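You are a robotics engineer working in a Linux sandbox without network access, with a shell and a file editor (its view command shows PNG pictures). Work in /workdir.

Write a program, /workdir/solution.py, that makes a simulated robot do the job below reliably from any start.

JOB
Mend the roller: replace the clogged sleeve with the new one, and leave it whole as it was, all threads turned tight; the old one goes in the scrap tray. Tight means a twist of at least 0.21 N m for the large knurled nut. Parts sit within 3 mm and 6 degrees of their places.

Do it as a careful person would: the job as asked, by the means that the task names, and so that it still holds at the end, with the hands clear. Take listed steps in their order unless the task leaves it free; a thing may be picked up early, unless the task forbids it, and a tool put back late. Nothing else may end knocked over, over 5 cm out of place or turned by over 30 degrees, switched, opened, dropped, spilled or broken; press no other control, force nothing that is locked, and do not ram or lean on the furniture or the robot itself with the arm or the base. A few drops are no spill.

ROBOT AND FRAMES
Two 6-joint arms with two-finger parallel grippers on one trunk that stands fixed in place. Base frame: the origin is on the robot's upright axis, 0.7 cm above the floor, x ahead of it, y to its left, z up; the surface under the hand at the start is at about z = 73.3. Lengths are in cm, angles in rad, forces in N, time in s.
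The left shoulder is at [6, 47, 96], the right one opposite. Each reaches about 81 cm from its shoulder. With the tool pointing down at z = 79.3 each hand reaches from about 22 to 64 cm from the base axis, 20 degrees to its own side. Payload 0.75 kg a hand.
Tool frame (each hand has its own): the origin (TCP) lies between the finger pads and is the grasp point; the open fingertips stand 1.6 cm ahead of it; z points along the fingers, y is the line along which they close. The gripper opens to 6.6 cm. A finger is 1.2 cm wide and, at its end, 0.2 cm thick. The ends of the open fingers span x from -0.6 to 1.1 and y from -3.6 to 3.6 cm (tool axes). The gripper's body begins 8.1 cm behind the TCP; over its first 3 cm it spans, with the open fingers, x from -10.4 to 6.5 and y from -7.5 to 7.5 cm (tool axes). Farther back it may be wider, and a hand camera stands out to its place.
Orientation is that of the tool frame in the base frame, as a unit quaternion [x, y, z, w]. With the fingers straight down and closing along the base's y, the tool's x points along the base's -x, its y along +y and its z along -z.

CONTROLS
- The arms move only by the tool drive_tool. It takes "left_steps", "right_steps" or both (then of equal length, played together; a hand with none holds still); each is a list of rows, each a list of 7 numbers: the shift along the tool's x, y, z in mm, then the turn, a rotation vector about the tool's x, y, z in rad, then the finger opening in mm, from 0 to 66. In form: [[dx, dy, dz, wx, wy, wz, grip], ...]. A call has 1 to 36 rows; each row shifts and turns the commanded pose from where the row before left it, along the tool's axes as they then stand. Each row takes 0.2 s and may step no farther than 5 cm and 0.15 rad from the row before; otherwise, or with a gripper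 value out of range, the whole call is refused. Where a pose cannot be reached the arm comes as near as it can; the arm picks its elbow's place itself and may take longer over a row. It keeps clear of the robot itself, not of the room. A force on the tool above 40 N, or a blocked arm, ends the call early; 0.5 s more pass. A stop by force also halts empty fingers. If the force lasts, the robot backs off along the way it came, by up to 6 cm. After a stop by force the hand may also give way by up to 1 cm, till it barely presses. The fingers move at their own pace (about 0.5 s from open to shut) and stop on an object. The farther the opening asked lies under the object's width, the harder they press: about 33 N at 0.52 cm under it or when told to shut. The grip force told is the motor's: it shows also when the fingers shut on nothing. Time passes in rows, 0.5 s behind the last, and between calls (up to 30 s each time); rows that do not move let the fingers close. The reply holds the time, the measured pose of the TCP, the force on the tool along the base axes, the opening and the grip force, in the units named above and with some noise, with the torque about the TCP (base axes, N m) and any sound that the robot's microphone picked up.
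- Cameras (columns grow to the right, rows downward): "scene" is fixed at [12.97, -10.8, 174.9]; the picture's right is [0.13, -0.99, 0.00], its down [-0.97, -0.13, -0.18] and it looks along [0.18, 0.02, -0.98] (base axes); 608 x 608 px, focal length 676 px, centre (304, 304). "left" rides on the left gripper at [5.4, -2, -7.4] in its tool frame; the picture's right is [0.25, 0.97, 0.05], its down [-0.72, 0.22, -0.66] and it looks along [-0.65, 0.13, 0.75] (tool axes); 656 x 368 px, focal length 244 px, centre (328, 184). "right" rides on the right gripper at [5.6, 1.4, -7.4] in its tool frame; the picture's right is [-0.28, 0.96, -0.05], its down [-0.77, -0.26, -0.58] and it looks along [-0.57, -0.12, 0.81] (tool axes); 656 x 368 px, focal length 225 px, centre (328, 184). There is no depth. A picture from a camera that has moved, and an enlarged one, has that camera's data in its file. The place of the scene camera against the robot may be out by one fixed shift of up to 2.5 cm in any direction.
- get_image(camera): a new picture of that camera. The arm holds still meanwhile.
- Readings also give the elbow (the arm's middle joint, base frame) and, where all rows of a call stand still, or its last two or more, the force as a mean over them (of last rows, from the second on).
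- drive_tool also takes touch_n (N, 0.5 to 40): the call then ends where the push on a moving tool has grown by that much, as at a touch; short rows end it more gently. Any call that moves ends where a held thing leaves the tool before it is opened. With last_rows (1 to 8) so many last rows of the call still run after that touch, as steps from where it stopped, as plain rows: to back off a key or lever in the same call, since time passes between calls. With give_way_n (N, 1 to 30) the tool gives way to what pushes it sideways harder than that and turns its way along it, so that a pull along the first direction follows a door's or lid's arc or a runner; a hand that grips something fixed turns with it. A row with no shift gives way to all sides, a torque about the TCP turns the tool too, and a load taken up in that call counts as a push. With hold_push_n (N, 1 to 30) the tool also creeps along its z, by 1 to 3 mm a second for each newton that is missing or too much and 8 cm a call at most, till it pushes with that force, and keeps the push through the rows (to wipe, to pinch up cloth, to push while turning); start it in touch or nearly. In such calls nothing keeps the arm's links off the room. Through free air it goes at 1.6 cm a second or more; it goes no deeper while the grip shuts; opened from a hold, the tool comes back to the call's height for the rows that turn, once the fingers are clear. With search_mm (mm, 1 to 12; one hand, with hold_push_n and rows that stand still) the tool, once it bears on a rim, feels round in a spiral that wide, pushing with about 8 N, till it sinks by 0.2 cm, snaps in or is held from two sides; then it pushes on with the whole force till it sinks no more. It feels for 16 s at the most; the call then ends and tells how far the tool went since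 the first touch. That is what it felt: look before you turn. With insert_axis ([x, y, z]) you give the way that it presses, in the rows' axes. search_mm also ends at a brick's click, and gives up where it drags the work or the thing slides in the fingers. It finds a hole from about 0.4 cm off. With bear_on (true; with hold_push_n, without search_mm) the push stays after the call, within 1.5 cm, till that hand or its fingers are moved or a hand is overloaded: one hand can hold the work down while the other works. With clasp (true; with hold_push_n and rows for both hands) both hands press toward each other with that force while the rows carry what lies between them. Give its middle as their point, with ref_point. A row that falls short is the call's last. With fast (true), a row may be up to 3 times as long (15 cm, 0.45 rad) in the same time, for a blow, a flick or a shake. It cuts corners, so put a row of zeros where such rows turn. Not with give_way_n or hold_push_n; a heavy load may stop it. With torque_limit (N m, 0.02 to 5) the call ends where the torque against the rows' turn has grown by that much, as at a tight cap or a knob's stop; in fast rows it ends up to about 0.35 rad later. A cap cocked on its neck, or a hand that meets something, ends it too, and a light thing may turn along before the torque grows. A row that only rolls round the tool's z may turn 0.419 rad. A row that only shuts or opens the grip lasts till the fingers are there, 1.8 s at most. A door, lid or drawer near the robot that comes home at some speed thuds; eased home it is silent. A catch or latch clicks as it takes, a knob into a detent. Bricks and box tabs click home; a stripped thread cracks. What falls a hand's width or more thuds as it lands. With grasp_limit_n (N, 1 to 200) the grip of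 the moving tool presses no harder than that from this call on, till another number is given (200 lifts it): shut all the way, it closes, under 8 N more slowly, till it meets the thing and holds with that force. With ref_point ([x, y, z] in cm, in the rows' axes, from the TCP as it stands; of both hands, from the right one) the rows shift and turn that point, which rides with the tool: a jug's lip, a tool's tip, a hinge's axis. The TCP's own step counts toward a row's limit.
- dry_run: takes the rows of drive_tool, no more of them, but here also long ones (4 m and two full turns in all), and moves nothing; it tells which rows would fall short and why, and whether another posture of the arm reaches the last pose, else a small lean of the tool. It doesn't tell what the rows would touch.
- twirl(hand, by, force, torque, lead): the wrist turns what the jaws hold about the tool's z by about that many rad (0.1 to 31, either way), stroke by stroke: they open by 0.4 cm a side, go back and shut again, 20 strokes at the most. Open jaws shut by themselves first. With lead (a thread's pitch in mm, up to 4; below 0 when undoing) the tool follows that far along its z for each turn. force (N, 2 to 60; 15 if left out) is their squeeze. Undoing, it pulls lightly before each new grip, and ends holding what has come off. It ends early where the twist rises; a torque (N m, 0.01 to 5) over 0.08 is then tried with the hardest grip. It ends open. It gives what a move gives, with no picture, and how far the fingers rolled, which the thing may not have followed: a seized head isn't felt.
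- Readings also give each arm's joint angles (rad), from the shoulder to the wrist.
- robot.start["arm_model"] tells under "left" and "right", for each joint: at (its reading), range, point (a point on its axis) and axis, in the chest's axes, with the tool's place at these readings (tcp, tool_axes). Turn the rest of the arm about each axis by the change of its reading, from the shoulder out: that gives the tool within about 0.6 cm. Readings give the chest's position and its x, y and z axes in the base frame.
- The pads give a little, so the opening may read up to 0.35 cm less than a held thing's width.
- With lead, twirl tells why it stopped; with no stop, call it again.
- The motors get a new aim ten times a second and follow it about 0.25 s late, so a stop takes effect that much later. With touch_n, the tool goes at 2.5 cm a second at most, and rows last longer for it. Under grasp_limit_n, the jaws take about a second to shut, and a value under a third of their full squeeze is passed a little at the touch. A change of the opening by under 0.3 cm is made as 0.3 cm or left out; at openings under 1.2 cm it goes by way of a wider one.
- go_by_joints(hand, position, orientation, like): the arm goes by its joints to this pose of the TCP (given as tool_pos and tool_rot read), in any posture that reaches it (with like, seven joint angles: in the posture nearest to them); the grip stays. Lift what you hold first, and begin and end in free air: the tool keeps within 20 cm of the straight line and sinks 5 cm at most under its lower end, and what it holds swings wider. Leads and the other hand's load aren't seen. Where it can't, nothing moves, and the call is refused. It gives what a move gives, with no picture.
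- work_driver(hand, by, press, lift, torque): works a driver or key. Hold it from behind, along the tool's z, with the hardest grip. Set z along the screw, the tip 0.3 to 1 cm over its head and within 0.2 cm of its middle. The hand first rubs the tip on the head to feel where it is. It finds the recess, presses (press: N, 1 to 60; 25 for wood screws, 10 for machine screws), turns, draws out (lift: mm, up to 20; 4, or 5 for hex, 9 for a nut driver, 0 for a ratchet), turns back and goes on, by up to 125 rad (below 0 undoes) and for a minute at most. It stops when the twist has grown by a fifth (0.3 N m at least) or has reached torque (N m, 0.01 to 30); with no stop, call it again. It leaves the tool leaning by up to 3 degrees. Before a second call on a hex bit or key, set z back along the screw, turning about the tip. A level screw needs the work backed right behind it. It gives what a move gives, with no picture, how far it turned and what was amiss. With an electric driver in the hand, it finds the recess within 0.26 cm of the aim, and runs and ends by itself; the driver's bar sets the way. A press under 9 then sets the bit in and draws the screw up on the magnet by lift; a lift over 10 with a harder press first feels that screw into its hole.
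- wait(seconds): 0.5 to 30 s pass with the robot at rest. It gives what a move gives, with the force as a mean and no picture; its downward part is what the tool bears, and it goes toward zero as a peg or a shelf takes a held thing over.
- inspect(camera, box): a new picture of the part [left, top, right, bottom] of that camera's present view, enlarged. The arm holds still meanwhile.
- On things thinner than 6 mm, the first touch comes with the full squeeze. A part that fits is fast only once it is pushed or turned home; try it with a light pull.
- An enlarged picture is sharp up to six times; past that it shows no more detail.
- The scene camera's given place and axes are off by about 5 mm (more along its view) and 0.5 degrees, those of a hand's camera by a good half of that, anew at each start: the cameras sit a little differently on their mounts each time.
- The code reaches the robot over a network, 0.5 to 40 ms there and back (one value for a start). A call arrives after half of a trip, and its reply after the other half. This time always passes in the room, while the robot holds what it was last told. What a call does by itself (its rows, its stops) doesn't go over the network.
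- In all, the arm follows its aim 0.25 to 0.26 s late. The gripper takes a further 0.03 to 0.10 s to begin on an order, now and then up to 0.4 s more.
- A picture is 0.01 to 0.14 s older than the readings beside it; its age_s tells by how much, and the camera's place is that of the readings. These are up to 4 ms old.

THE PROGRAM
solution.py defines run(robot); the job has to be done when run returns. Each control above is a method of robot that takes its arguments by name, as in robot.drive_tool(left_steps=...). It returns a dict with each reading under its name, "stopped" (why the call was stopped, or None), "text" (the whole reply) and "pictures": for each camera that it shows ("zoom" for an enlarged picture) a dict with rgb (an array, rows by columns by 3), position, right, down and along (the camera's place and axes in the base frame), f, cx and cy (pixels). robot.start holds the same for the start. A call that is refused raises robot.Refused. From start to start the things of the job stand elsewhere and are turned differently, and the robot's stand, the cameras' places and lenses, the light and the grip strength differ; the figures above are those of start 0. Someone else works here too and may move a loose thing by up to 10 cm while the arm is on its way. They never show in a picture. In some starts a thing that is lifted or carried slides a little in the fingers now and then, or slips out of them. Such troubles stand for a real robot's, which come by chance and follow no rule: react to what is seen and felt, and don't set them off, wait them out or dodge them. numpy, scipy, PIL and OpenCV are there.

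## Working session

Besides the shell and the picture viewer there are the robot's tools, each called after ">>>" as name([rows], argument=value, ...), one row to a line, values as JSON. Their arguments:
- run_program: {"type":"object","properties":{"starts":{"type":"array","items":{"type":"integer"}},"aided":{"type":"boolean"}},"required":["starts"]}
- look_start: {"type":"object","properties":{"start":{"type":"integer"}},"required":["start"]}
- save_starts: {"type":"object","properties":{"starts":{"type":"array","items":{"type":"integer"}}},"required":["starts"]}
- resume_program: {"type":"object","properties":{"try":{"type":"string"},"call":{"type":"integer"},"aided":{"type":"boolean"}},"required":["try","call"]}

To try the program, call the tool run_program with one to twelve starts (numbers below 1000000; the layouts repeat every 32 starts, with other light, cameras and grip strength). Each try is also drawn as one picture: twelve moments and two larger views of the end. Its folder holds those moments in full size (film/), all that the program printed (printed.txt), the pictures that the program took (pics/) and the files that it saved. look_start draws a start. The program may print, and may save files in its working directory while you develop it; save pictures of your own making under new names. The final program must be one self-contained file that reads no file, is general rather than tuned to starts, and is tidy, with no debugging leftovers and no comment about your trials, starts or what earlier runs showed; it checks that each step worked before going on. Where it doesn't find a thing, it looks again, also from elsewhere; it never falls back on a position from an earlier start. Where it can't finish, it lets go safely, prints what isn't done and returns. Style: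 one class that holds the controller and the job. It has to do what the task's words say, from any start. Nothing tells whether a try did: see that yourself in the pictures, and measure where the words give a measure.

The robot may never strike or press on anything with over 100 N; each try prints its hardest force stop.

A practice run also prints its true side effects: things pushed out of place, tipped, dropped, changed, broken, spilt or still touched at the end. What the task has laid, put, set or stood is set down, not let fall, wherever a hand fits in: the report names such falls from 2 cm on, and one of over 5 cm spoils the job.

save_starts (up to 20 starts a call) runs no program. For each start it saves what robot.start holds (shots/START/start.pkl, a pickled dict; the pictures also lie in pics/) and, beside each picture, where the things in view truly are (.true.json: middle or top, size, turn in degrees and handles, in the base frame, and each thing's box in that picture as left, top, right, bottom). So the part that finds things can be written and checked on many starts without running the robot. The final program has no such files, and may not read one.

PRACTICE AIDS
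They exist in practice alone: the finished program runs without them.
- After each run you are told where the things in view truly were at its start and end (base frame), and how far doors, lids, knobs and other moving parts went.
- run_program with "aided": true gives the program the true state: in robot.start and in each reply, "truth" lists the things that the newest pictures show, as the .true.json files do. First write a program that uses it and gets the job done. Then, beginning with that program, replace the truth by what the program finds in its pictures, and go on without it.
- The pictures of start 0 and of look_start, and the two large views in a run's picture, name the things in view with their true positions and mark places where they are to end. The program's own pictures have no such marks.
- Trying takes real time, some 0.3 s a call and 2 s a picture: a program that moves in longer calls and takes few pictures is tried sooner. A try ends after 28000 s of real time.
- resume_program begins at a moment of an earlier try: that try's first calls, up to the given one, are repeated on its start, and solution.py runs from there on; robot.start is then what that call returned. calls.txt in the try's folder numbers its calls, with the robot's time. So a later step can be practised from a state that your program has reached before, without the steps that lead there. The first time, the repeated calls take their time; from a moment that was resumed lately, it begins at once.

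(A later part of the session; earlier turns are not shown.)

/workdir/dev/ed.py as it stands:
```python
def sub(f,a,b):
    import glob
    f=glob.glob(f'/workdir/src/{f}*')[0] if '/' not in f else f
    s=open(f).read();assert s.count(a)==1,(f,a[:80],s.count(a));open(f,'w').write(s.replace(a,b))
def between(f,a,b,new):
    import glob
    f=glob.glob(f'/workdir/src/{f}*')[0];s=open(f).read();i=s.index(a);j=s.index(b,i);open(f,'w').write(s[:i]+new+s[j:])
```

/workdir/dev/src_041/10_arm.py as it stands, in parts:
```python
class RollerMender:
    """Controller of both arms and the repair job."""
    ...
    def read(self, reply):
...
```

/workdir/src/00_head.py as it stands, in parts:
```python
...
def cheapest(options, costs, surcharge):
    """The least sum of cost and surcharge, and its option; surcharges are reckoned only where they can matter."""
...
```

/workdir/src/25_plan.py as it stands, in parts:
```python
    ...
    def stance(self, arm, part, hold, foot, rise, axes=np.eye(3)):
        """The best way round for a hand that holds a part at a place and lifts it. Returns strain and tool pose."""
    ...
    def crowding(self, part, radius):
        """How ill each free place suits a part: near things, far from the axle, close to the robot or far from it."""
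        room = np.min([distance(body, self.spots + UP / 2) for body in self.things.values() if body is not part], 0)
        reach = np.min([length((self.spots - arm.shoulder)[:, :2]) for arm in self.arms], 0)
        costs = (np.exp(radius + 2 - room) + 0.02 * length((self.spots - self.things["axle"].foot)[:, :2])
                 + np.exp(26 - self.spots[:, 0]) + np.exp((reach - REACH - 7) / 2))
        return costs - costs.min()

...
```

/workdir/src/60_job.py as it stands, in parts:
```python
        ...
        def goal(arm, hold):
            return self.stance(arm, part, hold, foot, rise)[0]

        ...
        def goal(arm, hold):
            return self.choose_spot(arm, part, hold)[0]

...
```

```bash
cd /workdir; cat src/00_head.py src/05_shapes.py src/10_arm.py src/25_plan.py
```

```text
"""Replace the clogged sleeve of a paint roller with the new one. Lengths in cm, angles in rad."""
from collections import Counter
from copy import copy
from itertools import combinations, product, zip_longest
from types import SimpleNamespace

import cv2
import numpy as np
from scipy.linalg import block_diag
from scipy.optimize import least_squares
from scipy.spatial.transform import Rotation

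UP = np.array([0.0, 0.0, 1.0])
JOINTS = [0, 1, 3, 4, 5, 6]
# One finger in tool axes, y counted from its pad: the three edges of its outline, and its hull.
FINGER_EDGES = np.array([[[1.883, 2.433, -3.5], [0.861, 0.164, 1.6]], [[0.803, 0, 1.575], [-0.097, 0, 1.555]],
                         [[-0.166, 0.024, 1.6], [-1.597, 0.388, -3.0]]])
FINGER = np.vstack([*FINGER_EDGES, [[-2.8, 0.7, -6.8], [2.6, 0.7, -6.5], [-1.9, 4.3, -7.2], [2.7, 4.3, -6.3]]])
FINGERTIPS = np.array([0.35, 0.0, 1.6])
# Balls that cover a finger and the rest of the hand: x, y, z in tool axes, radius.
FINGER_BALLS = np.array([[0.35, 0.1, 1.0, 0.05], [0.3, 0.6, 0, 0.7], [0.25, 1.2, -1.6, 1.4], [0.1, 1.9, -3.8, 2.2],
                         [0, 2.3, -6.3, 2.9]])
HAND_BALLS = np.array([[0, 5, -10.3, 3.3], [0, -5, -10.3, 3.3], [0, 0, -11, 3.3], [4.7, 1, -8.5, 2.5],
                       [4.7, -1, -8.5, 2.5], [3.5, 0, -11, 3.3], [-4.5, 0, -11, 3.3], [-8, 0, -10.8, 3.7],
                       [-8.5, 0, -13, 3.7], [0, 0, -15, 4.8], [0, 0, -20, 4.8]])
# Joints, from the waist out: stiffness in N cm per rad, and how far the command leads going down and going up.
STIFFNESS = np.array([4300, 26500, 22700, 7800, 3700, 1040])
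FRICTION = np.array([[-5, -30, -14, -2, -2, -7], [4, -7, -4, 3, 4, 3]]) * 1e-3
REACH = 59.3
DECK_EDGE = np.array([18.5, 84.3])  # x and z up to which the robot keeps its hands off its own base
BOARD_THICKNESS = 0.9
# Round things at their usual size: profile as (radius, height), radius of the bore, height of the seat.
TUBE = [(2.5, 0), (2.7, 0.2), (2.7, 9.8), (2.5, 10)]
ROUND = {
    "axle": ([(0.4, 0), (0.4, 14.2), (0.3, 14.3)], 0, 6.2),
    "lower disc": ([(2.2, 0), (2.2, 1), (1.8, 1), (1.8, 1.8), (1.5, 2.2)], 0, 4.0),
    "old sleeve": (TUBE, 1.85, 5.0),
    "new sleeve": (TUBE, 1.85, 5.0),
    "disc": ([(1.5, 0), (1.8, 0.4), (1.8, 1.2), (2.2, 1.2), (2.2, 2.1), (2.1, 2.2)], 0.43, 13.8),
    "bush": ([(1.05, 0), (1.1, 0.05), (1.1, 1.15), (1.05, 1.2)], 0.46, 16.0),
    "nut": ([(0.8, 0), (0.8, 0.8), (1.5, 0.8), (1.5, 1.92), (1.42, 2)], 0.42, 17.2),
    "cap": ([(0.9, 0), (0.9, 1.5), (0.5, 1.9)], 0, 19.6)}
ORDER = ["new sleeve", "disc", "bush", "nut", "cap"]
# Level rectangles: half length, half width, height.
RIMS = {"tray": (7.5, 5.8, 2.3), "board": (28.5, 16.4, 0.0)}
# The room that the tray and the roller's stand with the handle take up, as boxes: middle, half size.
BOXES = {"tray": [((0, 0, 1.2), (7.5, 5.8, 1.2))],
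         "stand": [((8, 0, 0.4), (11.5, 4.5, 0.4)), ((12.3, 0, 5.8), (8, 2, 5.8))]}
# Where a part is gripped: height on the part, and how far that lies ahead of the TCP.
GRIPS = {"cap": (0.95, 0.9), "nut": (1.4, 0.6), "bush": (0.7, 1.1), "disc": (1.8, 1.2), "old sleeve": (7.3, 0.6),
         "new sleeve": (7.3, 0.6)}
# Hues as log(red / green) and log(blue / green).
HUES = {"old sleeve": (0.68, -0.42), "new sleeve": (0.2, -1.5), "disc": (-0.45, 0.45), "nut": (0.4, -0.85),
        "bush": (0.05, -0.1), "cap": (0.0, 0.0), "tray": (0.0, 0.0), "handle": (1.0, -0.1)}
MAP_CORNER, MAP_SHAPE, MAP_CELL = np.array([12.0, -57.0]), (440, 760), 0.15


def turn(vector):
    return Rotation.from_rotvec(vector).as_matrix()


def turn_vector(matrix):
    return Rotation.from_matrix(matrix).as_rotvec()


def about(axis, angle):
    """Rotation matrices about one coordinate axis, for one angle or many."""
    i, j = (axis + 1) % 3, (axis + 2) % 3
    matrix = np.zeros(np.shape(angle) + (3, 3))
    matrix[..., axis, axis] = 1
    matrix[..., i, i] = matrix[..., j, j] = np.cos(angle)
    matrix[..., j, i] = np.sin(angle)
    matrix[..., i, j] = -matrix[..., j, i]
    return matrix


def attitude(heading, lean=0.0, roll=0.0):
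    """Tool axes with the fingers pointing down and swung out by lean toward heading."""
    return about(2, heading) @ about(1, np.pi - np.asarray(lean)) @ about(2, roll)


def length(vector):
    return np.linalg.norm(vector, axis=-1)


def unit(vector):
    return vector / np.maximum(length(vector), 1e-9)[..., None]


def wrap(angle):
    return (angle + np.pi) % (2 * np.pi) - np.pi


def cheapest(options, costs, surcharge):
    """The least sum of cost and surcharge, and its option; surcharges are reckoned only where they can matter."""
    best = np.inf, 0
    for k in np.argsort(costs):
        if costs[k] < best[0]:
            best = min(best, (costs[k] + surcharge(options[k]), k))
    return best[0], options[best[1]]


def project(view, points):
    local = (points - view.place) @ view.axes
    return view.centre + view.focal * local[..., :2] / np.maximum(local[..., 2:], 1e-3)


def map_points(cells, height):
    """Base frame points of cells of the bench's map, given as (column, row)."""
    return np.concatenate([MAP_CORNER + MAP_CELL * cells[..., ::-1], np.full_like(cells[..., :1], height)], -1)


def map_grid(height):
    return map_points(np.dstack(np.indices(MAP_SHAPE, float)[::-1]), height)


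def make_body(name, foot, scale=1.0, axes=None):
    """A thing's pose and shape: a profile turned about its z axis, or straight edges."""
    body = SimpleNamespace(name=name, foot=np.array(foot, float), size=np.full(3, scale), profile=None,
                           axes=np.eye(3) if axes is None else axes)
    if name in ROUND:
        body.profile, body.bore = np.array(ROUND[name][0], float), ROUND[name][1]
    elif name in RIMS:
        corners = np.array([[-1, -1, 1], [1, -1, 1], [1, 1, 1], [-1, 1, 1]]) * RIMS[name]
        body.edges = np.stack([corners, np.roll(corners, 1, 0)], 1)
    return body


def extent(body):
    """Radius and height of a round body."""
    return body.size[2] * (np.zeros(2) if body.profile is None else body.profile.max(0))


def middle(body):
    return body.foot + body.axes[:, 2] * extent(body)[1] / 2


def stands(body):
    return body.axes[2, 2] > 0.9


def lowest(body):
    """Height of a round body's lowest point."""
    return body.foot[2] + body.size[2] * np.min(body.profile @ [-length(body.axes[:2, 2]), body.axes[2, 2]])


def inset(body, points):
    """How far the points lie inside a level rectangle, seen from above."""
    return np.min((RIMS[body.name] * body.size - np.abs((points - body.foot) @ body.axes))[..., :2], -1)


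def distance(body, points):
    """How far the points lie outside a body."""
    local = (points - body.foot) @ body.axes / body.size
    if body.profile is None:
        gaps = [np.abs(local - centre) - half for centre, half in BOXES[body.name]]
    else:
        radius, height = body.profile.max(0)
        gaps = [np.stack([length(local[..., :2]) - radius, np.abs(local[..., 2] - height / 2) - height / 2], -1)]
    return np.min([length(gap.clip(0)) + gap.max(-1).clip(None, 0) for gap in gaps], 0)


def outline(body, eye):
    """Points and tangents of a body's edges and of its silhouette as seen from the eye."""
    points, tangents = [], []
    if body.profile is None:
        edges = body.edges
    else:
        edges, eye = [], (eye - body.foot) @ body.axes / body.size
        for radius, height in [*body.profile, *((body.bore, end) for end in body.profile[[0, -1], 1] if body.bore)]:
            ring = about(2, np.linspace(0, 2 * np.pi, int(16 + 16 * radius), endpoint=False))
            points.append(radius * ring[..., 0] + height * UP)
            tangents.append(ring[..., 1])
        for (radius, height), (next_radius, next_height) in zip(body.profile, body.profile[1:]):
            at_eye = radius + (next_radius - radius) * (eye[2] - height) / max(next_height - height, 1e-3)
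            if next_height - height > 0.3 and abs(at_eye) < length(eye[:2]):
                grazing = np.arctan2(eye[1], eye[0]) + np.array([-1, 1]) * np.arccos(at_eye / length(eye[:2]))
                edges += [(radius * way + height * UP, next_radius * way + next_height * UP)
                          for way in about(2, grazing)[..., 0]]
    for first, last in edges:
        points.append(np.linspace(first, last, int(min(9 + 3 * length(last - first), 36)))[2:-2])
        tangents.append(np.tile(unit(last - first), (len(points[-1]), 1)))
    return body.foot + (np.vstack(points) * body.size) @ body.axes.T, np.vstack(tangents) @ body.axes.T


def hides(body, points, eye):
    """Which of the points a round body hides from the eye."""
    points, eye = ((each - body.foot) @ body.axes / body.size for each in (points, eye))
    radius, height = body.profile.max(0)
    ways = unit(eye - points)
    nearest = np.sum((height / 2 * UP - points) * ways, 1)
    steps = (nearest[:, None] + np.hypot(radius, height / 2) * np.linspace(-1, 1, 31)).clip(0.12, None)
    probes = points[:, None] + steps[..., None] * ways[:, None]
    off_axis = np.hypot(probes[..., 0], probes[..., 1])
    wall = np.interp(probes[..., 2], body.profile[:, 1], body.profile[:, 0], left=0, right=0)
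    return np.any((off_axis > body.bore) & (off_axis < wall - 0.01) & (steps < length(eye - points)[:, None]), 1)


class RollerMender:
    """Controller of both arms and the repair job."""

    def __init__(self, robot):
        self.robot = robot
        self.arms = [self.make_arm(name) for name in ("left", "right")]
        self.read(robot.start)
        self.random = np.random.default_rng(0)
        self.table = 73.8
        self.board = self.table + BOARD_THICKNESS
        self.board_rim = None
        self.things, self.spots, self.overview, self.sounds = {}, [], [], []
        self.stack = ["old sleeve", *ORDER[1:]]  # what is on the axle
        self.fitted = []  # what has been put back and felt to be home
        self.doubtful = []  # things whose place has to be checked
        self.nut = "on its thread"
        self.measured = False
        self.active = None  # the arm over the board
        self.part = None  # what it is busy with
        self.troubles, self.setbacks = 0, Counter()

    # ------------------------------------------------------------------ kinematics

    def make_arm(self, name):
        model = self.robot.start["arm_model"][name]
        point = np.array(model["point"])
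        hand = np.sign(model["axis"][0][2])
        upper = point[3] - point[1]
        outward = np.cross(model["axis"][1], UP)
        arm = SimpleNamespace(
            name=name, sign=np.array([hand, 1, 1, hand, 1, hand]), side=-hand,
            shoulder=point[1] + self.robot.start["chest position"],
            upper=length(upper), fore=length(point[5] - point[3]), tool=length(model["tcp"] - point[5]),
            crook=np.arctan2(upper @ outward, upper[2]) - model["at"][1],
            limits=np.array(model["range"])[JOINTS], flaws=np.zeros((3, 6)), camera_shift=np.zeros(3),
            camera_turn=np.zeros(3), friction=FRICTION.copy(), opening=66.0, load=None, hold=None)
        axes = Rotation.from_quat(self.robot.start[name + "_tool_rot"]).as_matrix()
        place, camera = self.camera_pose(self.robot.start["pictures"][name])
        arm.mount = axes.T @ (place - self.robot.start[name + "_tool_pos"]), axes.T @ camera
        return arm

    @staticmethod
    def forward(arm, q):
        """TCP position and tool axes for joint angles (one set or many)."""
        waist = about(2, q[..., 0])
        fore = waist @ about(1, q[..., 1] + q[..., 2])
        axes = fore @ about(2, q[..., 3]) @ about(1, q[..., 4]) @ about(2, q[..., 5])
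        upper = waist @ about(1, q[..., 1] + arm.crook)
        return arm.shoulder + arm.upper * upper[..., 2] + arm.fore * fore[..., 2] + arm.tool * axes[..., 2], axes

    @staticmethod
    def inverse(arm, position, axes):
        """Joint angles with the elbow up; a pose out of reach gives a straight elbow."""
        wrist = position - arm.tool * axes[..., 2] - arm.shoulder
        waist = np.arctan2(wrist[..., 1], wrist[..., 0])
        cosine = (length(wrist) ** 2 - arm.upper ** 2 - arm.fore ** 2) / (2 * arm.upper * arm.fore)
        bend = np.arccos(np.clip(cosine, -1, 1))
        rise = np.arctan2(length(wrist[..., :2]), wrist[..., 2])
        rise -= np.arctan2(arm.fore * np.sin(bend), arm.upper + arm.fore * np.cos(bend))
        rest = about(1, -rise - bend) @ about(2, -waist) @ axes
        twist = wrap(2 * np.arctan2(rest[..., 1, 2], rest[..., 0, 2])) / 2
        rest = about(2, -twist) @ rest
        return np.stack([waist, rise - arm.crook, bend + arm.crook, twist,
                         np.arctan2(rest[..., 0, 2], rest[..., 2, 2]),
                         np.arctan2(rest[..., 1, 0], rest[..., 1, 1])], -1)

    @staticmethod
    def heading(arm, point):
        return np.arctan2(point[..., 1] - arm.shoulder[1], point[..., 0] - arm.shoulder[0])

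    def levers(self, arm, q):
        """How the TCP moves for a turn of each joint."""
        near = self.forward(arm, q[..., None, :] + 1e-5 * np.eye(7, 6))[0]
        return (near[..., :6, :] - near[..., 6:, :]) / 1e-5

    def true_angles(self, arm, q):
        """The motors' readings corrected by each joint's offset, gain and sag."""
        usual = [-0.9 * arm.side, 0.2, 1.4, 0, 1.3, 0]
        return q + arm.flaws[0] + arm.flaws[1] * (q - usual) - arm.flaws[2] * self.levers(arm, q)[..., 2]

    def motor_angles(self, arm, q):
        motors = q
        for _ in range(3):
            motors = motors + q - self.true_angles(arm, motors)
        return motors

    def pose(self, arm):
        return self.forward(arm, self.true_angles(arm, arm.q))

    def read(self, reply):
        for arm in self.arms:
            q = np.array(reply[arm.name + "_joint angles"])[JOINTS] * arm.sign
            levers = self.levers(arm, q)
            miss = reply[arm.name + "_tool_pos"] - self.forward(arm, q)[0]  # told more finely than the angles
            arm.q = q + levers @ np.linalg.solve(levers.T @ levers + 9 * np.eye(3), miss)
            arm.force = np.array(reply[arm.name + "_wrist_force"])
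            arm.twist = reply[arm.name + "_torque"] @ self.forward(arm, q)[1][:, 2]
            arm.width = reply[arm.name + "_gripper_width"]
            arm.squeeze = reply[arm.name + "_finger_force"]
            if arm.load:
                position, axes = self.pose(arm)
                arm.load.foot, arm.load.axes = position + axes @ arm.hold[0], axes @ arm.hold[1]
        return reply

    # ------------------------------------------------------------------ planning

    def balls(self, arm, q, width):
        """Centres and radii of balls that cover the hand and the forearm."""
        fingers = [(FINGER_BALLS + [0, width / 2, 0, 0]) * [1, side, 1, 1] for side in (1, -1)]
        hand = np.vstack([*fingers, HAND_BALLS])
        position, axes = self.forward(arm, q)
        centres = position[..., None, :] + hand[:, :3] @ np.swapaxes(axes, -1, -2)
        forearm = (about(2, q[..., 0]) @ about(1, q[..., 1] + q[..., 2]))[..., None, :, 2]
        behind = centres[..., -1:, :] - np.array([[6], [12], [18], [24]]) * forearm
        return np.concatenate([centres, behind], -2), np.r_[hand[:, 3], [4.5] * 4]

    def clearances(self, arm, q, width, part=None, carried=False):
        """How far each ball of the hand and its load lies from the board, the robot and the other things."""
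        centres, radii = self.balls(arm, q, width)
        if carried:
            radius, height = extent(part)
            position, axes = self.forward(arm, q)
            spine = arm.hold[0] + np.linspace(0, height, 4)[:, None] * arm.hold[1][:, 2]
            centres = np.concatenate([centres, position[..., None, :] + spine @ np.swapaxes(axes, -1, -2)], -2)
            radii = np.r_[radii, [radius] * 4]
        other = self.arms[arm is self.arms[0]]
        other_centres, other_radii = self.balls(other, self.rest_pose(other), other.width)
        beyond = centres[..., ::2] - DECK_EDGE
        gaps = [centres[..., 2] - self.board, length(beyond.clip(0)) + beyond.max(-1).clip(None, 0),
                np.min(length(centres[..., None, :] - other_centres[::2]) - other_radii[::2] - 3, -1),
                *(distance(body, centres) for body in self.things.values() if body is not part)]
        return np.min(gaps, 0) - radii

    def strain(self, arm, q, clearances):
        """How near postures come to the arm's limits and to things; each limit that is reached adds one."""
        position, axes = self.forward(arm, q)
        wrist = position - arm.tool * axes[..., 2] - arm.shoulder
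        margins = [clearances, 15 * (np.minimum(q - arm.limits[:, 0], arm.limits[:, 1] - q) - 0.1),
                   np.stack([REACH - length(wrist), length(wrist[..., :2]) / 3 - 6, (wrist[..., 0] - 6) / 2,
                             10 * (q[..., 4] - 0.25), 5 * (1.25 - np.abs(q[..., 3]))], -1)]
        return np.exp(-3 * np.concatenate(margins, -1).clip(-9)).sum(-1) + 0.5 * q[..., 3] ** 2 + 0.1 * q[..., 5] ** 2

    @staticmethod
    def hold_of(part, lean, roll=0.0, across=FINGERTIPS[0]):
        """A part's foot and axes in the axes of a tool that grips it with the given lean."""
        height, ahead = GRIPS[part.name]
        axes = attitude(0.0, lean, roll).T
        return np.array([across, 0, ahead]) - axes[:, 2] * height * part.size[2], axes

    def stance(self, arm, part, hold, foot, rise, axes=np.eye(3)):
        """The best way round for a hand that holds a part at a place and lifts it. Returns strain and tool pose."""
        tool_axes = axes @ about(2, np.linspace(0, 2 * np.pi, 48, endpoint=False)) @ hold[1].T
        positions = foot - tool_axes @ hold[0]
        offsets = -self.stand_off(part) * tool_axes[..., 2], 0, rise / 2 * UP, rise * UP
        q = self.inverse(arm, np.array([positions + offset for offset in offsets]), tool_axes)
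        strains = self.strain(arm, q, self.clearances(arm, q, self.gape(part), part)).max(0)
        best = strains.argmin()
        return strains[best], positions[best], tool_axes[best]

    @staticmethod
    def gape(part):
        return min(2 * extent(part)[0] + 1.6, 6.6)

    @staticmethod
    def stand_off(part):
        return 3.2 + 0.3 * extent(part)[1]

    def choose_grip(self, part, goal=None):
        """Cost and best grip, as arm and hold, for a part; goal tells what a grip costs where the part is to go."""
        if stands(part):
            slant, angles = 0.4 * ("sleeve" in part.name), product(np.arange(0, 1.25, 0.1), [0])
        elif goal:
            slant, angles = 0.7, product(np.arange(0.1, 1.65, 0.05), [0, np.pi])
        else:
            slant, angles = np.pi / 2, product(np.arange(0.94, 2.4, 0.1), [0, np.pi])
        grips, costs = [], []
        for (lean, roll), arm in product(angles, self.arms):
            hold = self.hold_of(part, lean, roll)
            strain = self.stance(arm, part, hold, *self.whereabouts(part))[0]
            change = 2 * max(self.setbacks[part.name] - 1, 0) * self.random.uniform()  # vary a grip that keeps failing
            grips.append((arm, hold))
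            costs.append(strain + 3 * (lean - slant) ** 2 + 0.1 * (arm is not self.active) + change)
        return cheapest(grips, costs, lambda grip: goal(*grip) if goal else 0)

    def crowding(self, part, radius):
        """How ill each free place suits a part: near things, far from the axle, close to the robot or far from it."""
        room = np.min([distance(body, self.spots + UP / 2) for body in self.things.values() if body is not part], 0)
        reach = np.min([length((self.spots - arm.shoulder)[:, :2]) for arm in self.arms], 0)
        costs = (np.exp(radius + 2 - room) + 0.02 * length((self.spots - self.things["axle"].foot)[:, :2])
                 + np.exp(26 - self.spots[:, 0]) + np.exp((reach - REACH - 7) / 2))
        return costs - costs.min()

    def choose_spot(self, arm, part, hold):
        """Cost and place of the best free spot for standing a part that is so held."""
        return cheapest(self.spots, self.crowding(part, extent(part)[0]),
                        lambda spot: self.stance(arm, part, hold, spot, 5)[0])

    def choose_bed(self, arm):
        """Foot, rise and axes for laying the load on its side so that a hand can then take it and stand it up."""
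        part = arm.load
        radius, height = extent(part)
        grips = [(other, self.hold_of(part, 0.8, roll)) for other, roll in product(self.arms, (0, np.pi))]
        later = [self.choose_spot(other, part, hold)[0] for other, hold in grips]

        def strain(bed):
            now = self.stance(arm, part, arm.hold, *bed)[0]
            return 3 * now + cheapest(grips, later, lambda grip: self.stance(grip[0], part, grip[1], *bed)[0])[0]

        ways = about(2, np.arange(0, 6.2, 0.39)) @ about(1, np.pi / 2)
        beds = [(spot + radius * UP - height / 2 * axes[:, 2], 4.5, axes) for spot, axes in product(self.spots, ways)]
        return cheapest(beds, np.repeat(self.crowding(part, np.hypot(radius, height / 2)), len(ways)), strain)[1]

    def route(self, arm, goal):
        """Joint angles along a curve that gives things a wide berth, with each step's length and clearance."""
        shares, powers = np.linspace(0, 1, 41)[:, None], np.arange(4)
        curve = [1, 3, 3, 1] * shares ** powers * (1 - shares) ** powers[::-1]
        knots = np.linspace(self.true_angles(arm, arm.q), goal, 4)
        for width, lift in ((0.8, 1), (0.4, 0), (0.2, 0)):
            tried = np.tile(knots, (50, 1, 1))
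            upward = lift * np.array([0, -1, 0.3, 0, 0.5, 0])
            detours = self.random.normal(upward, [0.3, 0.5, 0.5, 0.1, 0.4, 0], (50, 2, 6))
            tried[:, 1:3] += np.linspace(0, width, 50)[:, None, None] * detours
            q = curve @ tried
            steps = length(np.diff(self.balls(arm, q, arm.width)[0], axis=1)).max(-1)
            room = self.clearances(arm, q[:, 1:], arm.width, arm.load, bool(arm.load))
            costs = 0.1 + self.strain(arm, q[:, 1:], room) + 3 * np.exp(-0.7 * room.min(-1))
            best = np.sum(costs * steps, 1).argmin()
            knots = tried[best]
        return q[best, 1:], steps[best], room[best].min(-1)

    def travel(self, arm, goal):
        """Go to joint angles through free air; near things in short hops, as the joints trail in long ones."""
        q, steps, room = self.route(arm, goal)
        progress = np.cumsum(steps / np.clip(2.5 * room, 4, 22))
        for mark in np.linspace(0, progress[-1], 2 + int(progress[-1]))[1:-1]:
            self.hop(arm, q[np.searchsorted(progress, mark)])
        self.hop(arm, goal)
```

```bash
cd /workdir; cat src/20_move.py src/60_job.py; cat dev/jd.py; cat dev/jm.py
```

```text
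    # ------------------------------------------------------------------ motion

    def after_move(self, arm, reply):
        """Take up a move's readings and make sure that it ran through and that the load is still there."""
        self.read(reply)
        self.sounds += [line for line in reply["text"].splitlines() if line.startswith("heard")]
        if reply["stopped"]:
            arm.sent = self.forward(arm, arm.q)
        if arm.load and arm.width < 2 * extent(arm.load)[0] - 0.8:
            name, arm.load = arm.load.name, None
            raise RuntimeError(f"the {name} slipped out of the fingers")
        if reply["stopped"] and "torque grew" not in reply["stopped"]:
            raise RuntimeError(f"the {arm.name} arm was stopped")
        return reply

    def hop(self, arm, q):
        """Go to true joint angles by the joints."""
        motors = np.clip(self.motor_angles(arm, q) + arm.friction.mean(0), *(arm.limits + [0.04, -0.04]).T)
        arm.sent = position, axes = self.forward(arm, motors)
        self.after_move(arm, self.robot.go_by_joints(
            hand=arm.name, position=position.tolist(), orientation=Rotation.from_matrix(axes).as_quat().tolist(),
            like=np.insert(motors * arm.sign, 2, 0.0).tolist()))

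    def play(self, arm, poses, **options):
        """Drive the commanded pose through the given ones."""
        for first in range(0, len(poses), 36):
            rows, (position, axes) = [], arm.sent
            for goal, goal_axes in poses[first:first + 36]:
                shift, spin = 10 * (goal - position) @ axes, turn_vector(axes.T @ goal_axes)
                shift = np.round(shift / max(1, length(shift) / 48), 1) * (length(shift) > 0.4)
                spin = np.round(spin / max(1, length(spin) / 0.147), 3)
                rows.append(np.r_[shift, spin, arm.opening].tolist())
                position, axes = position + axes @ shift / 10, axes @ turn(spin)
            arm.sent = position, axes
            if self.after_move(arm, self.robot.drive_tool(**{arm.name + "_steps": rows}, **options))["stopped"]:
                break

    def steer(self, arm, position, axes, push=0.0, step=1.5):
        """Go straight to a pose, leading each joint by its friction and pushing up with the given force."""
        start, start_axes = self.pose(arm)
        spin = turn_vector(start_axes.T @ axes)
        shares = np.linspace(0, 1, 2 + int(max(length(position - start) / step, length(spin) / 0.1)))[:, None]
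        path = start + shares * (position - start), start_axes @ turn(shares * spin)
        q = self.motor_angles(arm, self.inverse(arm, *path))
        ways = np.diff(q, axis=0) * (len(q) - 1)
        ways = np.sign(ways) * (np.abs(ways) > 1e-3)
        lead = arm.friction.mean(0) + ways * np.ptp(arm.friction, axis=0) / 2
        commands = q[1:] + lead + push * self.levers(arm, q[1:])[..., 2] / STIFFNESS
        self.play(arm, [self.forward(arm, command) for command in (*commands, commands[-1])])
        return ways[-1], commands[-1] - arm.q

    def settle(self, arm, position, axes, tolerance=0.1):
        """Reach a pose in free air closely, learning the joints' friction on the way, and anew if that goes astray."""
        for slack in (1, 1.5):
            for attempt in range(12):
                ways, lead = self.steer(arm, position, axes)
                arm.friction += 0.5 * (ways == [[-1], [1]]) * (lead - arm.friction)
                arm.friction = np.sort(arm.friction, 0).clip(FRICTION - 0.02, FRICTION + 0.02)
                miss = length((self.pose(arm)[0] - position) * [1, 1, 0.5])
                if miss < tolerance * (slack + attempt / 6):
                    return
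                if miss * attempt > 2:
                    break
            arm.friction = FRICTION.copy()
        if miss > 0.4 + tolerance:
            raise RuntimeError(f"the {arm.name} hand is held up")

    def press(self, arm, position, axes, force, step=0.3):
        """Creep up or down to a pose, pushing with the given force at most. Returns how much is left."""
        height, push = self.pose(arm)[0][2], 0.0
        way = np.sign(position[2] - height)
        while (left := way * (position[2] - height)) > 0.1 and push <= force:
            self.steer(arm, position - way * max(left - step, 0) * UP, axes, way * push)
            before, height = height, self.pose(arm)[0][2]
            push = push + 2.5 if way * (height - before) < 0.07 else max(push - 2.5, 0)
        return left

    def open_fingers(self, arm, width):
        if arm.squeeze > 2:
            self.steer(arm, *self.pose(arm))
        arm.opening, arm.load = min(10 * width, 66.0), None
        self.play(arm, [arm.sent] * 2, grasp_limit_n=200)

    def shut_fingers(self, arm, part, force=200):
        """Close on a part and make sure that it is between the fingers."""
        arm.opening = 0.0
        for _ in range(6):
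            before = arm.width
            self.play(arm, [arm.sent], grasp_limit_n=force)
            if arm.squeeze > 3 and before - arm.width < 0.1:
                break
        if not -0.6 < arm.width - 2 * extent(part)[0] < 0.4:
            raise RuntimeError(f"the fingers missed the {part.name}")

    # ------------------------------------------------------------------ handling parts

    def use(self, arm):
        """Only one arm is over the board at a time."""
        if self.active and self.active is not arm:
            self.travel(self.active, self.rest_pose(self.active))
        self.active = arm

    def approach(self, arm, part, hold, rise):
        """Bring the open fingers in front of a part and look at it. Returns the tool's axes in the part's."""
        self.part = part
        self.use(arm)
        self.open_fingers(arm, 6.6)
        _, position, axes = self.stance(arm, part, hold, part.foot, rise, part.axes)
        self.travel(arm, self.inverse(arm, position - self.stand_off(part) * axes[:, 2], axes))
        axes = part.axes.T @ axes
        self.observe(arm, part)
        return axes

    def grip(self, arm, part, hold, rise):
        """Close in on a part and take hold of it. Returns the tool's pose."""
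        relative = self.approach(arm, part, hold, rise)
        axes = part.axes @ relative
        self.settle(arm, part.foot - axes @ hold[0] - (self.stand_off(part) - 2) * axes[:, 2], axes, 0.15)
        self.observe(arm, part)
        axes = part.axes @ relative
        position = part.foot - axes @ hold[0]
        arm.opening = 10 * self.gape(part)
        for height in (0.6, 0.3, 0.25):
            self.settle(arm, position + height * UP, axes)
            if self.press(arm, position, axes, 5) > (-0.12 if part.name == "disc" else -0.4):
                break
        else:
            self.settle(arm, position + 0.15 * UP, axes, 0.07)
        self.shut_fingers(arm, part)
        arm.load, arm.hold = part, ((part.foot - self.pose(arm)[0]) @ axes * [1, 0, 1], hold[1])
        return position, axes

    def heard(self, sound):
        return any(sound in line for line in self.sounds)

    def loosen_cap(self, arm, position, axes):
        """Pull harder and harder till the cap pops; where the frame comes along, a quick tug parts them."""
        self.sounds = []
        if self.press(arm, position + 1.2 * UP, axes, 5) < 0.2:
            return True
        for force in np.arange(7.5, 31, 2.5):
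            if not self.heard("pop") and self.pose(arm)[0][2] < position[2] + 0.5:
                self.steer(arm, position + 0.6 * UP, axes, force)
        for force in (50, 65):
            if not self.heard("pop"):
                self.steer(arm, position, axes, step=0.1)
                self.steer(arm, position, axes, force)
        return self.heard("pop")

    def draw_off(self, arm, position, axes, rise):
        """Pull the held part off the axle."""
        name = arm.load.name
        loose = name != "cap" or self.loosen_cap(arm, position, axes)
        if not loose or self.press(arm, position + 1.2 * UP, axes, 15) > 0.4 or arm.force[2] < -14:
            self.steer(arm, position, axes, step=0.1)
            if name == "nut":
                self.nut = "on its thread"
            raise RuntimeError(f"the {name} does not come off")
        self.stack.pop()
        if self.press(arm, position + rise * UP, axes, 12.5, step=0.3 + rise / 12) > 0.7:
            raise RuntimeError(f"the {name} catches on the axle")

    def whereabouts(self, part):
        """A part's foot, how far it has to rise from there, and its axes."""
        return part.foot, self.seat(part.name)[1] if part.name in self.stack else 4.0, part.axes

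    def fetch(self, part, foot, rise):
        """Pick up a part for a place; where no grip suits both, by way of a stop on the board."""
        def goal(arm, hold):
            return self.stance(arm, part, hold, foot, rise)[0]

        if self.choose_grip(part, goal)[0] > 15:
            self.park(part.name)
        return self.pick_up(part, goal)

    def pick_up(self, part, goal=None):
        """Take a part off the axle or the board. Returns the arm that holds it."""
        rise = self.whereabouts(part)[1]
        cost, (arm, hold) = self.choose_grip(part, goal)
        if cost > 60:
            raise RuntimeError(f"no hand can get at the {part.name}")
        position, axes = self.grip(arm, part, hold, rise)
        if part.name in self.stack:
            self.draw_off(arm, position, axes, rise)
        else:
            self.steer(arm, position + rise * UP, axes, step=0.7)
        self.check_hold(arm)
        return arm

    def hover(self, arm, foot, rise, axes=np.eye(3)):
        """Carry the load to a height over a place. Returns the tool's pose for the place itself."""
        strain, position, axes = self.stance(arm, arm.load, arm.hold, foot, rise, axes)
        if strain > 60:
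            raise RuntimeError(f"the {arm.load.name} cannot be brought to its place as it is held")
        self.travel(arm, self.inverse(arm, position + rise * UP, axes))
        return position, axes

    def upright(self, arm, foot):
        """The tool's pose that holds the load upright with its foot at a place."""
        axes = Rotation.align_vectors(UP, arm.load.axes[:, 2])[0].as_matrix() @ self.pose(arm)[1]
        return foot - axes @ arm.hold[0], axes

    def back_off(self, arm, part):
        """Open the fingers and draw them away from a part."""
        self.open_fingers(arm, max(self.gape(part), arm.width + 0.8))
        position, axes = self.pose(arm)
        self.steer(arm, position - self.stand_off(part) * axes[:, 2], axes, step=0.7)
        self.open_fingers(arm, 6.6)

    def lower(self, arm, position, axes, leeway):
        """Lower the load till it rests, within leeway of the expected height, and let go of it."""
        part = arm.load
        self.settle(arm, position + leeway * UP, axes, 0.2)
        if not 0.3 < self.press(arm, position - (leeway + 0.3) * UP, axes, 7.5) < 2 * leeway:
            self.spots = self.spots[length((self.spots - middle(part))[:, :2]) > 2.5]
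            raise RuntimeError(f"there is no level place under the {part.name}")
        self.back_off(arm, part)

    def set_down(self, arm, foot):
        part = arm.load
        self.hover(arm, foot, 4.5)
        self.check_hold(arm)
        self.lower(arm, *self.upright(arm, foot), 1.6)
        part.axes = np.eye(3)
        self.observe(arm, part)

    def put_aside(self, arm):
        """Set the load on a free place: upright if the grip allows, else on its side."""
        cost, spot = self.choose_spot(arm, arm.load, arm.hold)
        place = (spot, 4.5) if cost < 15 else self.choose_bed(arm)
        self.lower(arm, *self.hover(arm, *place), 3.0)

    def feel_down(self, arm, seat, rise):
        """Lower the load along the axle. Where it catches, try again where the hole most likely is."""
        name = arm.load.name
        play, step = (0.25, 0.8) if "sleeve" in name else (0.11, 0.4)
        holes = 1.3 * play * self.random.normal(size=(500, 3)) * [1, 1, 0]
        odds, offset, left = np.ones(len(holes)), np.zeros(3), rise - 1.2
        position, axes = self.upright(arm, seat)
        for _ in range(7):
            self.settle(arm, position + offset + (left + 0.5) * UP, axes, 0.06)
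            left = self.press(arm, position + offset - 0.5 * UP, axes, 7.5, step) - 0.5
            if name != "nut" and 0.3 < left < rise - 2:
                left = self.press(arm, position + offset - 0.5 * UP, axes, 15) - 0.5
            if left < {"nut": 1.6, "cap": 0.5}.get(name, 0.8):
                return True
            odds[length((self.pose(arm)[0] - position - holes)[:, :2]) < play] *= 0.1
            offset = holes[np.argmax(odds @ (length(holes[:, None] - holes) < play))]
            self.press(arm, position + (left + 0.5) * UP, axes, 12.5)
        self.press(arm, position + rise * UP, axes, 12.5, 0.3 + rise / 12)
        return False

    def comes_up(self, arm):
        """Try with a light pull from the shoulder whether the gripped part rises while the frame stays."""
        position, axes = self.pose(arm)
        rest = [copy(body) for body in self.frame() if body is not self.part]
        for pull in (0, 2.5, 5, 5):
            self.steer(arm, *self.forward(arm, self.true_angles(arm, arm.q) - [0, 0.006, 0, 0, 0, 0]), pull)
            lift = self.pose(arm)[0][2] - position[2]
            if lift > 0.4:
                self.fit([self.snap(arm, self.things["bush"].foot, 4.5)], rest, (0.8, 0.3, 0.2), shift=0.4)
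                break
        self.steer(arm, position, axes)
        return lift > max(0.4, 2 * (rest[0].foot - self.things["axle"].foot)[2])

    def push_home(self, arm):
        """Press the cap on, harder and harder, till it snaps."""
        position, axes = self.pose(arm)
        for force in np.arange(7.5, 33, 2.5):
            if self.heard("snap"):
                return
            self.steer(arm, position - 0.2 * UP, axes, -force)
        if self.comes_up(arm):
            raise RuntimeError("the cap does not snap on")

    # ------------------------------------------------------------------ the nut

    def nut_pose(self, arm, roll):
        """The tool around the nut, as upright as the arm's reach allows."""
        nut = self.things["nut"]
        for lean in np.arange(0, 0.25, 0.01):
            hold = self.hold_of(nut, lean, roll, 0.0)
            axes = about(2, self.heading(arm, nut.foot)) @ hold[1].T
            position = nut.foot - axes @ hold[0]
            if length(position - arm.tool * axes[:, 2] - arm.shoulder) < REACH:
                break
        return position, axes

    def nut_gap(self):
        return self.things["nut"].foot[2] - self.seat("nut")[0][2]

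    def roll(self, arm, angle, **options):
        """Turn the tool about its own axis. Returns the twist against that turn."""
        position, axes = arm.sent
        angles = np.linspace(0, angle, 2 + int(abs(angle) / 0.145))[1:]
        self.play(arm, [(position, axes @ spin) for spin in about(2, angles)], **options)
        return -np.sign(angle) * arm.twist

    def reach_nut(self):
        nut = self.things["nut"]
        arm = min(self.arms, key=lambda each: length(nut.foot - each.shoulder))
        self.approach(arm, nut, self.hold_of(nut, 0.3), 0)
        self.settle(arm, *self.nut_pose(arm, 0), 0.3)
        return arm, nut

    def wind_back(self, arm, roll):
        """Turn the open fingers to where a stroke begins and centre them on the nut."""
        nut = self.things["nut"]
        self.open_fingers(arm, self.gape(nut))
        self.roll(arm, roll - arm.q[5])
        self.observe(arm, nut)
        self.settle(arm, *self.nut_pose(arm, self.true_angles(arm, arm.q)[5]), 0.06)

    def leave_nut(self, arm):
        nut = self.things["nut"]
        self.open_fingers(arm, self.gape(nut))
        self.roll(arm, -arm.q[5])
        _, position, axes = self.stance(arm, nut, self.hold_of(nut, 0.3), nut.foot, 0)
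        self.steer(arm, position - self.stand_off(nut) * axes[:, 2], axes)

    def unscrew(self):
        """Undo the nut, with the hardest grip till it is seen to rise, and no farther than it takes to free it."""
        arm, nut = self.reach_nut()
        gaps = []
        for stroke in range(16):
            self.wind_back(arm, 2.6)
            gaps.append(self.nut_gap())
            nearly_off = gaps[-1] > 0.42
            if stroke or not nearly_off:
                self.shut_fingers(arm, nut, 12 if gaps[-1] > gaps[0] + 0.06 else 200)
                self.roll(arm, -5.2)
            if nearly_off:
                self.shut_fingers(arm, nut)
                if self.comes_up(arm):
                    self.nut = "free"
                    return self.leave_nut(arm)
        raise RuntimeError("the nut does not come off its thread")

    def twist_home(self, arm, idle):
        """Make one stroke in small steps and stop where the nut is tight. Returns whether it is."""
        twist, firm = 0.26, 0
        while arm.q[5] < 2.6:
            before = arm.q[5]
            twist = self.roll(arm, np.clip(0.8 * (0.35 - twist), 0.05, 0.22)) - idle
            firm += twist > 0.27
            if twist > 0.35 or firm > 3:
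                return True
            if arm.q[5] - before < 0.005:
                break
        return False

    def screw_on(self):
        """Run the nut down with a light grip, and turn it tight with the hardest."""
        arm, nut = self.reach_nut()
        self.nut = "on its thread"
        idle = np.median([self.roll(arm, 0.1) for _ in range(7)])
        for _ in range(20):
            self.wind_back(arm, -2.6)
            if self.nut_gap() > 0.35:
                self.shut_fingers(arm, nut, 12)
                self.roll(arm, 5.2, torque_limit=0.1)
                continue
            self.shut_fingers(arm, nut)
            if self.twist_home(arm, idle):
                self.nut = "tight"
                return self.leave_nut(arm)
        raise RuntimeError("the nut does not turn tight")

    # ------------------------------------------------------------------ the job

    def measure_roller(self):
        """Find the roller's size by close looks from three sides."""
        cap = self.things["cap"]
        arm, hold = self.choose_grip(cap)[1]
        self.approach(arm, cap, hold, 0)
        views = []
        for angle in (-2.1, 2.1, 0.0):
            self.roll(arm, angle - arm.q[5])
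            views.append(self.snap(arm, self.things["bush"].foot, 5))
        if not self.track(views, self.frame(), 0.1, shift=0.3, scale=0.02):
            raise RuntimeError("the roller is not where it was")
        self.fit(views, [self.things["nut"]], (0.4, 0.2), shift=0.2 * UP)
        self.fit(views, self.frame(), (0.2, 0.15), shift=0.1, scale=0.01)
        self.things["new sleeve"].size = cap.size
        self.board = self.spots[:, 2] = self.things["stand"].foot[2]
        self.measured = True

    def park(self, name):
        """Stand a part on a free place of the board; a fallen one may have to be laid another way first."""
        part = self.things[name]

        def goal(arm, hold):
            return self.choose_spot(arm, part, hold)[0]

        if not stands(part) and self.choose_grip(part, goal)[0] > 15:
            self.put_aside(self.pick_up(part))
            if not self.is_in_place(name):
                raise RuntimeError(f"the {name} is not where it was laid")
        arm = self.pick_up(part, goal)
        self.set_down(arm, self.choose_spot(arm, part, arm.hold)[1])

    def strays(self):
        """Parts that are still needed and have fallen over or into the tray."""
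        return [name for name in ORDER if name not in self.stack
                and (not stands(self.things[name]) or distance(self.things["tray"], middle(self.things[name])) < 0)]

    def is_scrapped(self):
        sleeve = self.things["old sleeve"]
        return inset(self.things["tray"], middle(sleeve)) > 1.9 and middle(sleeve)[2] < self.board + 6.8

    def scrap(self):
        foot = self.things["tray"].foot + 0.45 * UP
        self.set_down(self.fetch(self.things["old sleeve"], foot, 4.5), foot)
        self.doubtful.append("tray")

    def put_on(self, name):
        part = self.things[name]
        arm = self.fetch(part, *self.seat(name))
        seat, rise = self.seat(name)
        self.hover(arm, seat, rise + 1.5)
        self.check_hold(arm)
        self.sounds = []
        for _ in range(3):
            self.settle(arm, *self.upright(arm, seat + (rise + 0.3) * UP), 0.3)
            if self.stack:
                self.track([self.snap(arm, seat + 2 * UP, 4.5)], self.frame(), 0.13, shift=(0.3, 0.3, 0.1))
            self.check_hold(arm)
            seat, rise = self.seat(name)
            if self.feel_down(arm, seat, rise):
                break
        else:
            raise RuntimeError(f"the {name} does not go on")
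        if name == "cap":
            self.push_home(arm)
        self.back_off(arm, part)
        part.foot, part.axes = np.r_[seat[:2], (part.foot if name == "nut" else seat)[2]], np.eye(3)
        self.stack.append(name)
        self.observe(arm, part)
        self.fitted.append(name)

    def next_step(self):
        """Do the next thing that is left to do. Returns True when all is done."""
        if self.part:
            self.free_hand()
        elif not len(self.spots):
            self.look_over()
        elif self.doubtful:
            self.locate(self.doubtful[0])
        elif not self.measured:
            self.measure_roller()
        elif self.strays():
            self.park(self.strays()[0])
        elif self.stack[-1:] == ["nut"] and not self.fitted and self.nut != "free":
            self.unscrew()
        elif "old sleeve" in self.stack[:-1]:
            self.park(self.stack[-1])
        elif not self.is_scrapped():
            self.scrap()
        elif "nut" in self.fitted and self.nut != "tight":
            self.screw_on()
        elif self.fitted != ORDER:
            self.put_on(ORDER[len(self.fitted)])
        else:
            self.use(None)
            return True
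        self.part = None

    def free_hand(self):
        """After trouble: set down what is held, draw back, and note what has to be looked at again."""
        arm, part = self.active, self.part
        if arm.load and part.name not in self.stack:
            position, axes = self.pose(arm)
            seat, rise = self.seat(part.name)
            on_axle = length((part.foot - seat)[:2]) < 2.5
            self.press(arm, position + max((seat[2] + rise - part.foot[2]) * on_axle, 2) * UP, axes, 12.5, 1.0)
            self.put_aside(arm)
        else:
            self.back_off(arm, part)
        self.part = None
        self.setbacks[part.name] += 1
        if self.stack[-1:] == [part.name] and part.name not in self.fitted:
            self.stack.pop()
        self.doubtful = ["axle", "tray"] + [part.name] * (part.name not in self.stack)

    def let_go(self):
        """Lower the load onto whatever lies under it and open the fingers."""
        arm = self.active
        position, axes = self.pose(arm)
        if arm.load:
            self.press(arm, np.r_[position[:2], self.table], axes, 5, 0.6)
        self.back_off(arm, self.part)

    def attempt(self, action, *arguments):
        """Run an action and tell of trouble. Returns its result, or None."""
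        try:
            return action(*arguments)
        except (RuntimeError, ValueError, cv2.error, self.robot.Refused) as trouble:
            print(f"Trouble: {trouble}.")
            self.troubles += 1

    def mend(self):
        for _ in range(120):
            if self.attempt(self.next_step):
                return print("The roller is mended, and the old sleeve is in the scrap tray.")
            if self.troubles > 11:
                break
        for _ in range(3):
            if self.part:
                self.attempt(self.free_hand)
        if self.part:
            self.attempt(self.let_go)
        self.attempt(self.use, None)
        undone = [f"fit the {name}" for name in ORDER[len(self.fitted):]] + ["tighten the nut"] * (self.nut != "tight")
        undone += ["scrap the old sleeve"] * (not self.measured or not self.is_scrapped())
        print("Not done:", ", ".join(undone) or "draw the hands back")


def run(robot):
    RollerMender(robot).mend()
def job(r):
    """drop test: lets each part fall once in mid carry"""
    import spy
    C=RollerMender;hv=C.hover;done=set();rg=np.random.default_rng(int(abs(r.start['left_tool_pos'][0])*1000))
    def hover(m,arm,foot,rise):
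        n=arm.load.name
        if n not in done:
            done.add(n);p,a=m.pose(arm);_,g,ga=m.stance(arm,arm.load,arm.hold,foot,rise)
            u=rg.uniform(.5,1);g=p+u*(g-p);g[2]=p[2];m.steer(arm,g,a)
            if u>.75:m.steer(arm,g-rg.uniform(0,.7)*(arm.load.foot[2]-m.board)*UP,a)
            print('DROP',n,arm.load.foot);arm.opening=66.;m.play(arm,[arm.sent]*4);arm.opening=0.;m.play(arm,[arm.sent]*4)
        hv(m,arm,foot,rise)
    C.hover=hover
    def stop(m,n):raise SystemExit
    C.put_on=stop
    spy.install(globals(),r)
    m=C(r);m.troubles=-10
    try:m.mend()
    except SystemExit:print('ALL PARKED',file=r.so)
def job(r):
    import spy
    spy.install(globals(),r)
    m=RollerMender(r);m.mend();print('END',m.fitted==ORDER,m.troubles,file=r.so)
```

```bash
cd /workdir/dev; export OMP_NUM_THREADS=1 OPENBLAS_NUM_THREADS=1; cat ed.py; python3 - <<'E'
from ed import *
between('00','def cheapest','def project','''def cheapest(options, costs, surcharge, slack=0.0):
    """The least sum of cost and surcharge, to within slack, and its option. Surcharges are slow to reckon."""
    best = np.inf, 0
    for k in np.argsort(costs):
        if costs[k] + slack < best[0]:
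            best = min(best, (costs[k] + surcharge(options[k]), k))
    return best[0], options[best[1]]


''')
E
sed -n 92,108p ../src/00_head.py
```

```text
def sub(f,a,b):
    import glob
    f=glob.glob(f'/workdir/src/{f}*')[0] if '/' not in f else f
    s=open(f).read();assert s.count(a)==1,(f,a[:80],s.count(a));open(f,'w').write(s.replace(a,b))
def between(f,a,b,new):
    import glob
    f=glob.glob(f'/workdir/src/{f}*')[0];s=open(f).read();i=s.index(a);j=s.index(b,i);open(f,'w').write(s[:i]+new+s[j:])


def cheapest(options, costs, surcharge, slack=0.0):
    """The least sum of cost and surcharge, to within slack, and its option. Surcharges are slow to reckon."""
    best = np.inf, 0
    for k in np.argsort(costs):
        if costs[k] + slack < best[0]:
            best = min(best, (costs[k] + surcharge(options[k]), k))
    return best[0], options[best[1]]


def project(view, points):
    local = (points - view.place) @ view.axes
    return view.centre + view.focal * local[..., :2] / np.maximum(local[..., 2:], 1e-3)
```

```bash
cd /workdir/dev; export OMP_NUM_THREADS=1 OPENBLAS_NUM_THREADS=1; python3 - <<'E'
from ed import *
sub('25','''        return cheapest(grips, costs, lambda grip: goal(*grip) if goal else 0)''','''        return cheapest(grips, costs, lambda grip: goal(*grip) if goal else 0)''')
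sub('25','''            now = self.stance(arm, part, arm.hold, *bed)[0]
            return 3 * now + cheapest(''','''            now = self.stance(arm, part, arm.hold, *bed)[0]
            if now > 15:
                return 100 * now
            return 3 * now + cheapest(''')
sub('25','''        return cheapest(beds, np.repeat(self.crowding(part, np.hypot(radius, height / 2)), len(ways)), strain)[1]''','''        return cheapest(beds, np.repeat(self.crowding(part, np.hypot(radius, height / 2)), len(ways)), strain, 8)[1]''')
E
cat > c16.py <<'E'
import sys,cProfile,pstats
sys.argv=['c15.py','3',sys.argv[1],sys.argv[2]]
from off import *
cnt=Counter()
for n in('choose_bed','choose_grip','choose_spot'):
    def mk(n):
        f=getattr(RollerMender,n)
        def w(m,*a):
            t=time.time();c=cnt['st'];r=f(m,*a)
            if n!='choose_spot':print(' ',n,'%.1fs'%(time.time()-t),cnt['st']-c,r[0] if n!='choose_bed' else '',len(m.spots),flush=True)
            return r
        setattr(RollerMender,n,w)
    mk(n)
st=RollerMender.stance
def s2(m,*a):cnt['st']+=1;return st(m,*a)
RollerMender.stance=s2
exec(open('c15.py').read())
E
timeout 250 python3 c16.py flip 14 > a.txt & timeout 250 python3 c16.py lie 14 > b.txt; wait; cat a.txt; echo; cat b.txt
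```

```text
  choose_grip 5.0s 646 1138663230.625452 174
  choose_grip 0.5s 60 3.916635514789851 174
  choose_bed 1.2s 157  174
  choose_grip 22.3s 3120 1.8743705627063685 174
  choose_grip 6.0s 912 1439689647.503841 197
  choose_grip 0.4s 60 4.256203046943472 197
  choose_bed 0.7s 103  197
  choose_grip 24.6s 3906 5.451560188388068 197
  choose_grip 3.3s 534 1426467268.5224462 205
  choose_grip 0.4s 60 4.412879424705505 205
  choose_bed 15.2s 2408  205
  choose_grip 2.4s 390 5.277040565143471 205
  choose_grip 4.9s 766 2235141594.98652 214
  choose_grip 0.4s 60 4.644973228281401 214
  choose_bed 5.5s 819  214
  choose_grip 24.9s 3753 1.5155112675525335 214
  choose_grip 5.0s 733 508862332.6240541 203
  choose_grip 0.4s 60 3.4540997325021916 203
  choose_bed 1.0s 152  203
  choose_grip 16.7s 2538 1.3792928133741658 203
  choose_grip 5.9s 892 1595093623.9131882 192
  choose_grip 0.4s 60 4.709248087165315 192
  choose_bed 0.9s 134  192
  choose_grip 16.8s 2573 1.3679984507440444 192
  choose_grip 5.6s 860 1883043096.507975 184
  choose_grip 0.4s 60 4.20151218758737 184
  choose_bed 1.3s 204  184
  choose_grip 14.8s 2281 1.692548019925185 184
flip 7 two-step 7 >15 0 >60 0 time mean 26.7 max 35.6

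  choose_grip 17.7s 1992 2.2960958174891086 211
  choose_grip 49.4s 7709 499.4233362850042 185
  choose_grip 0.4s 60 0.9365411260694743 185
  choose_bed 1.9s 285  185
  choose_grip 23.3s 3639 1.6918196815467879 185
  choose_grip 62.1s 9464 10.694026522259666 186
  choose_grip 22.5s 3434 10.323079992226686 174
  choose_grip 13.8s 2152 1.3779862477669957 192
  choose_grip 15.6s 2542 1.3280691297660077 214
```

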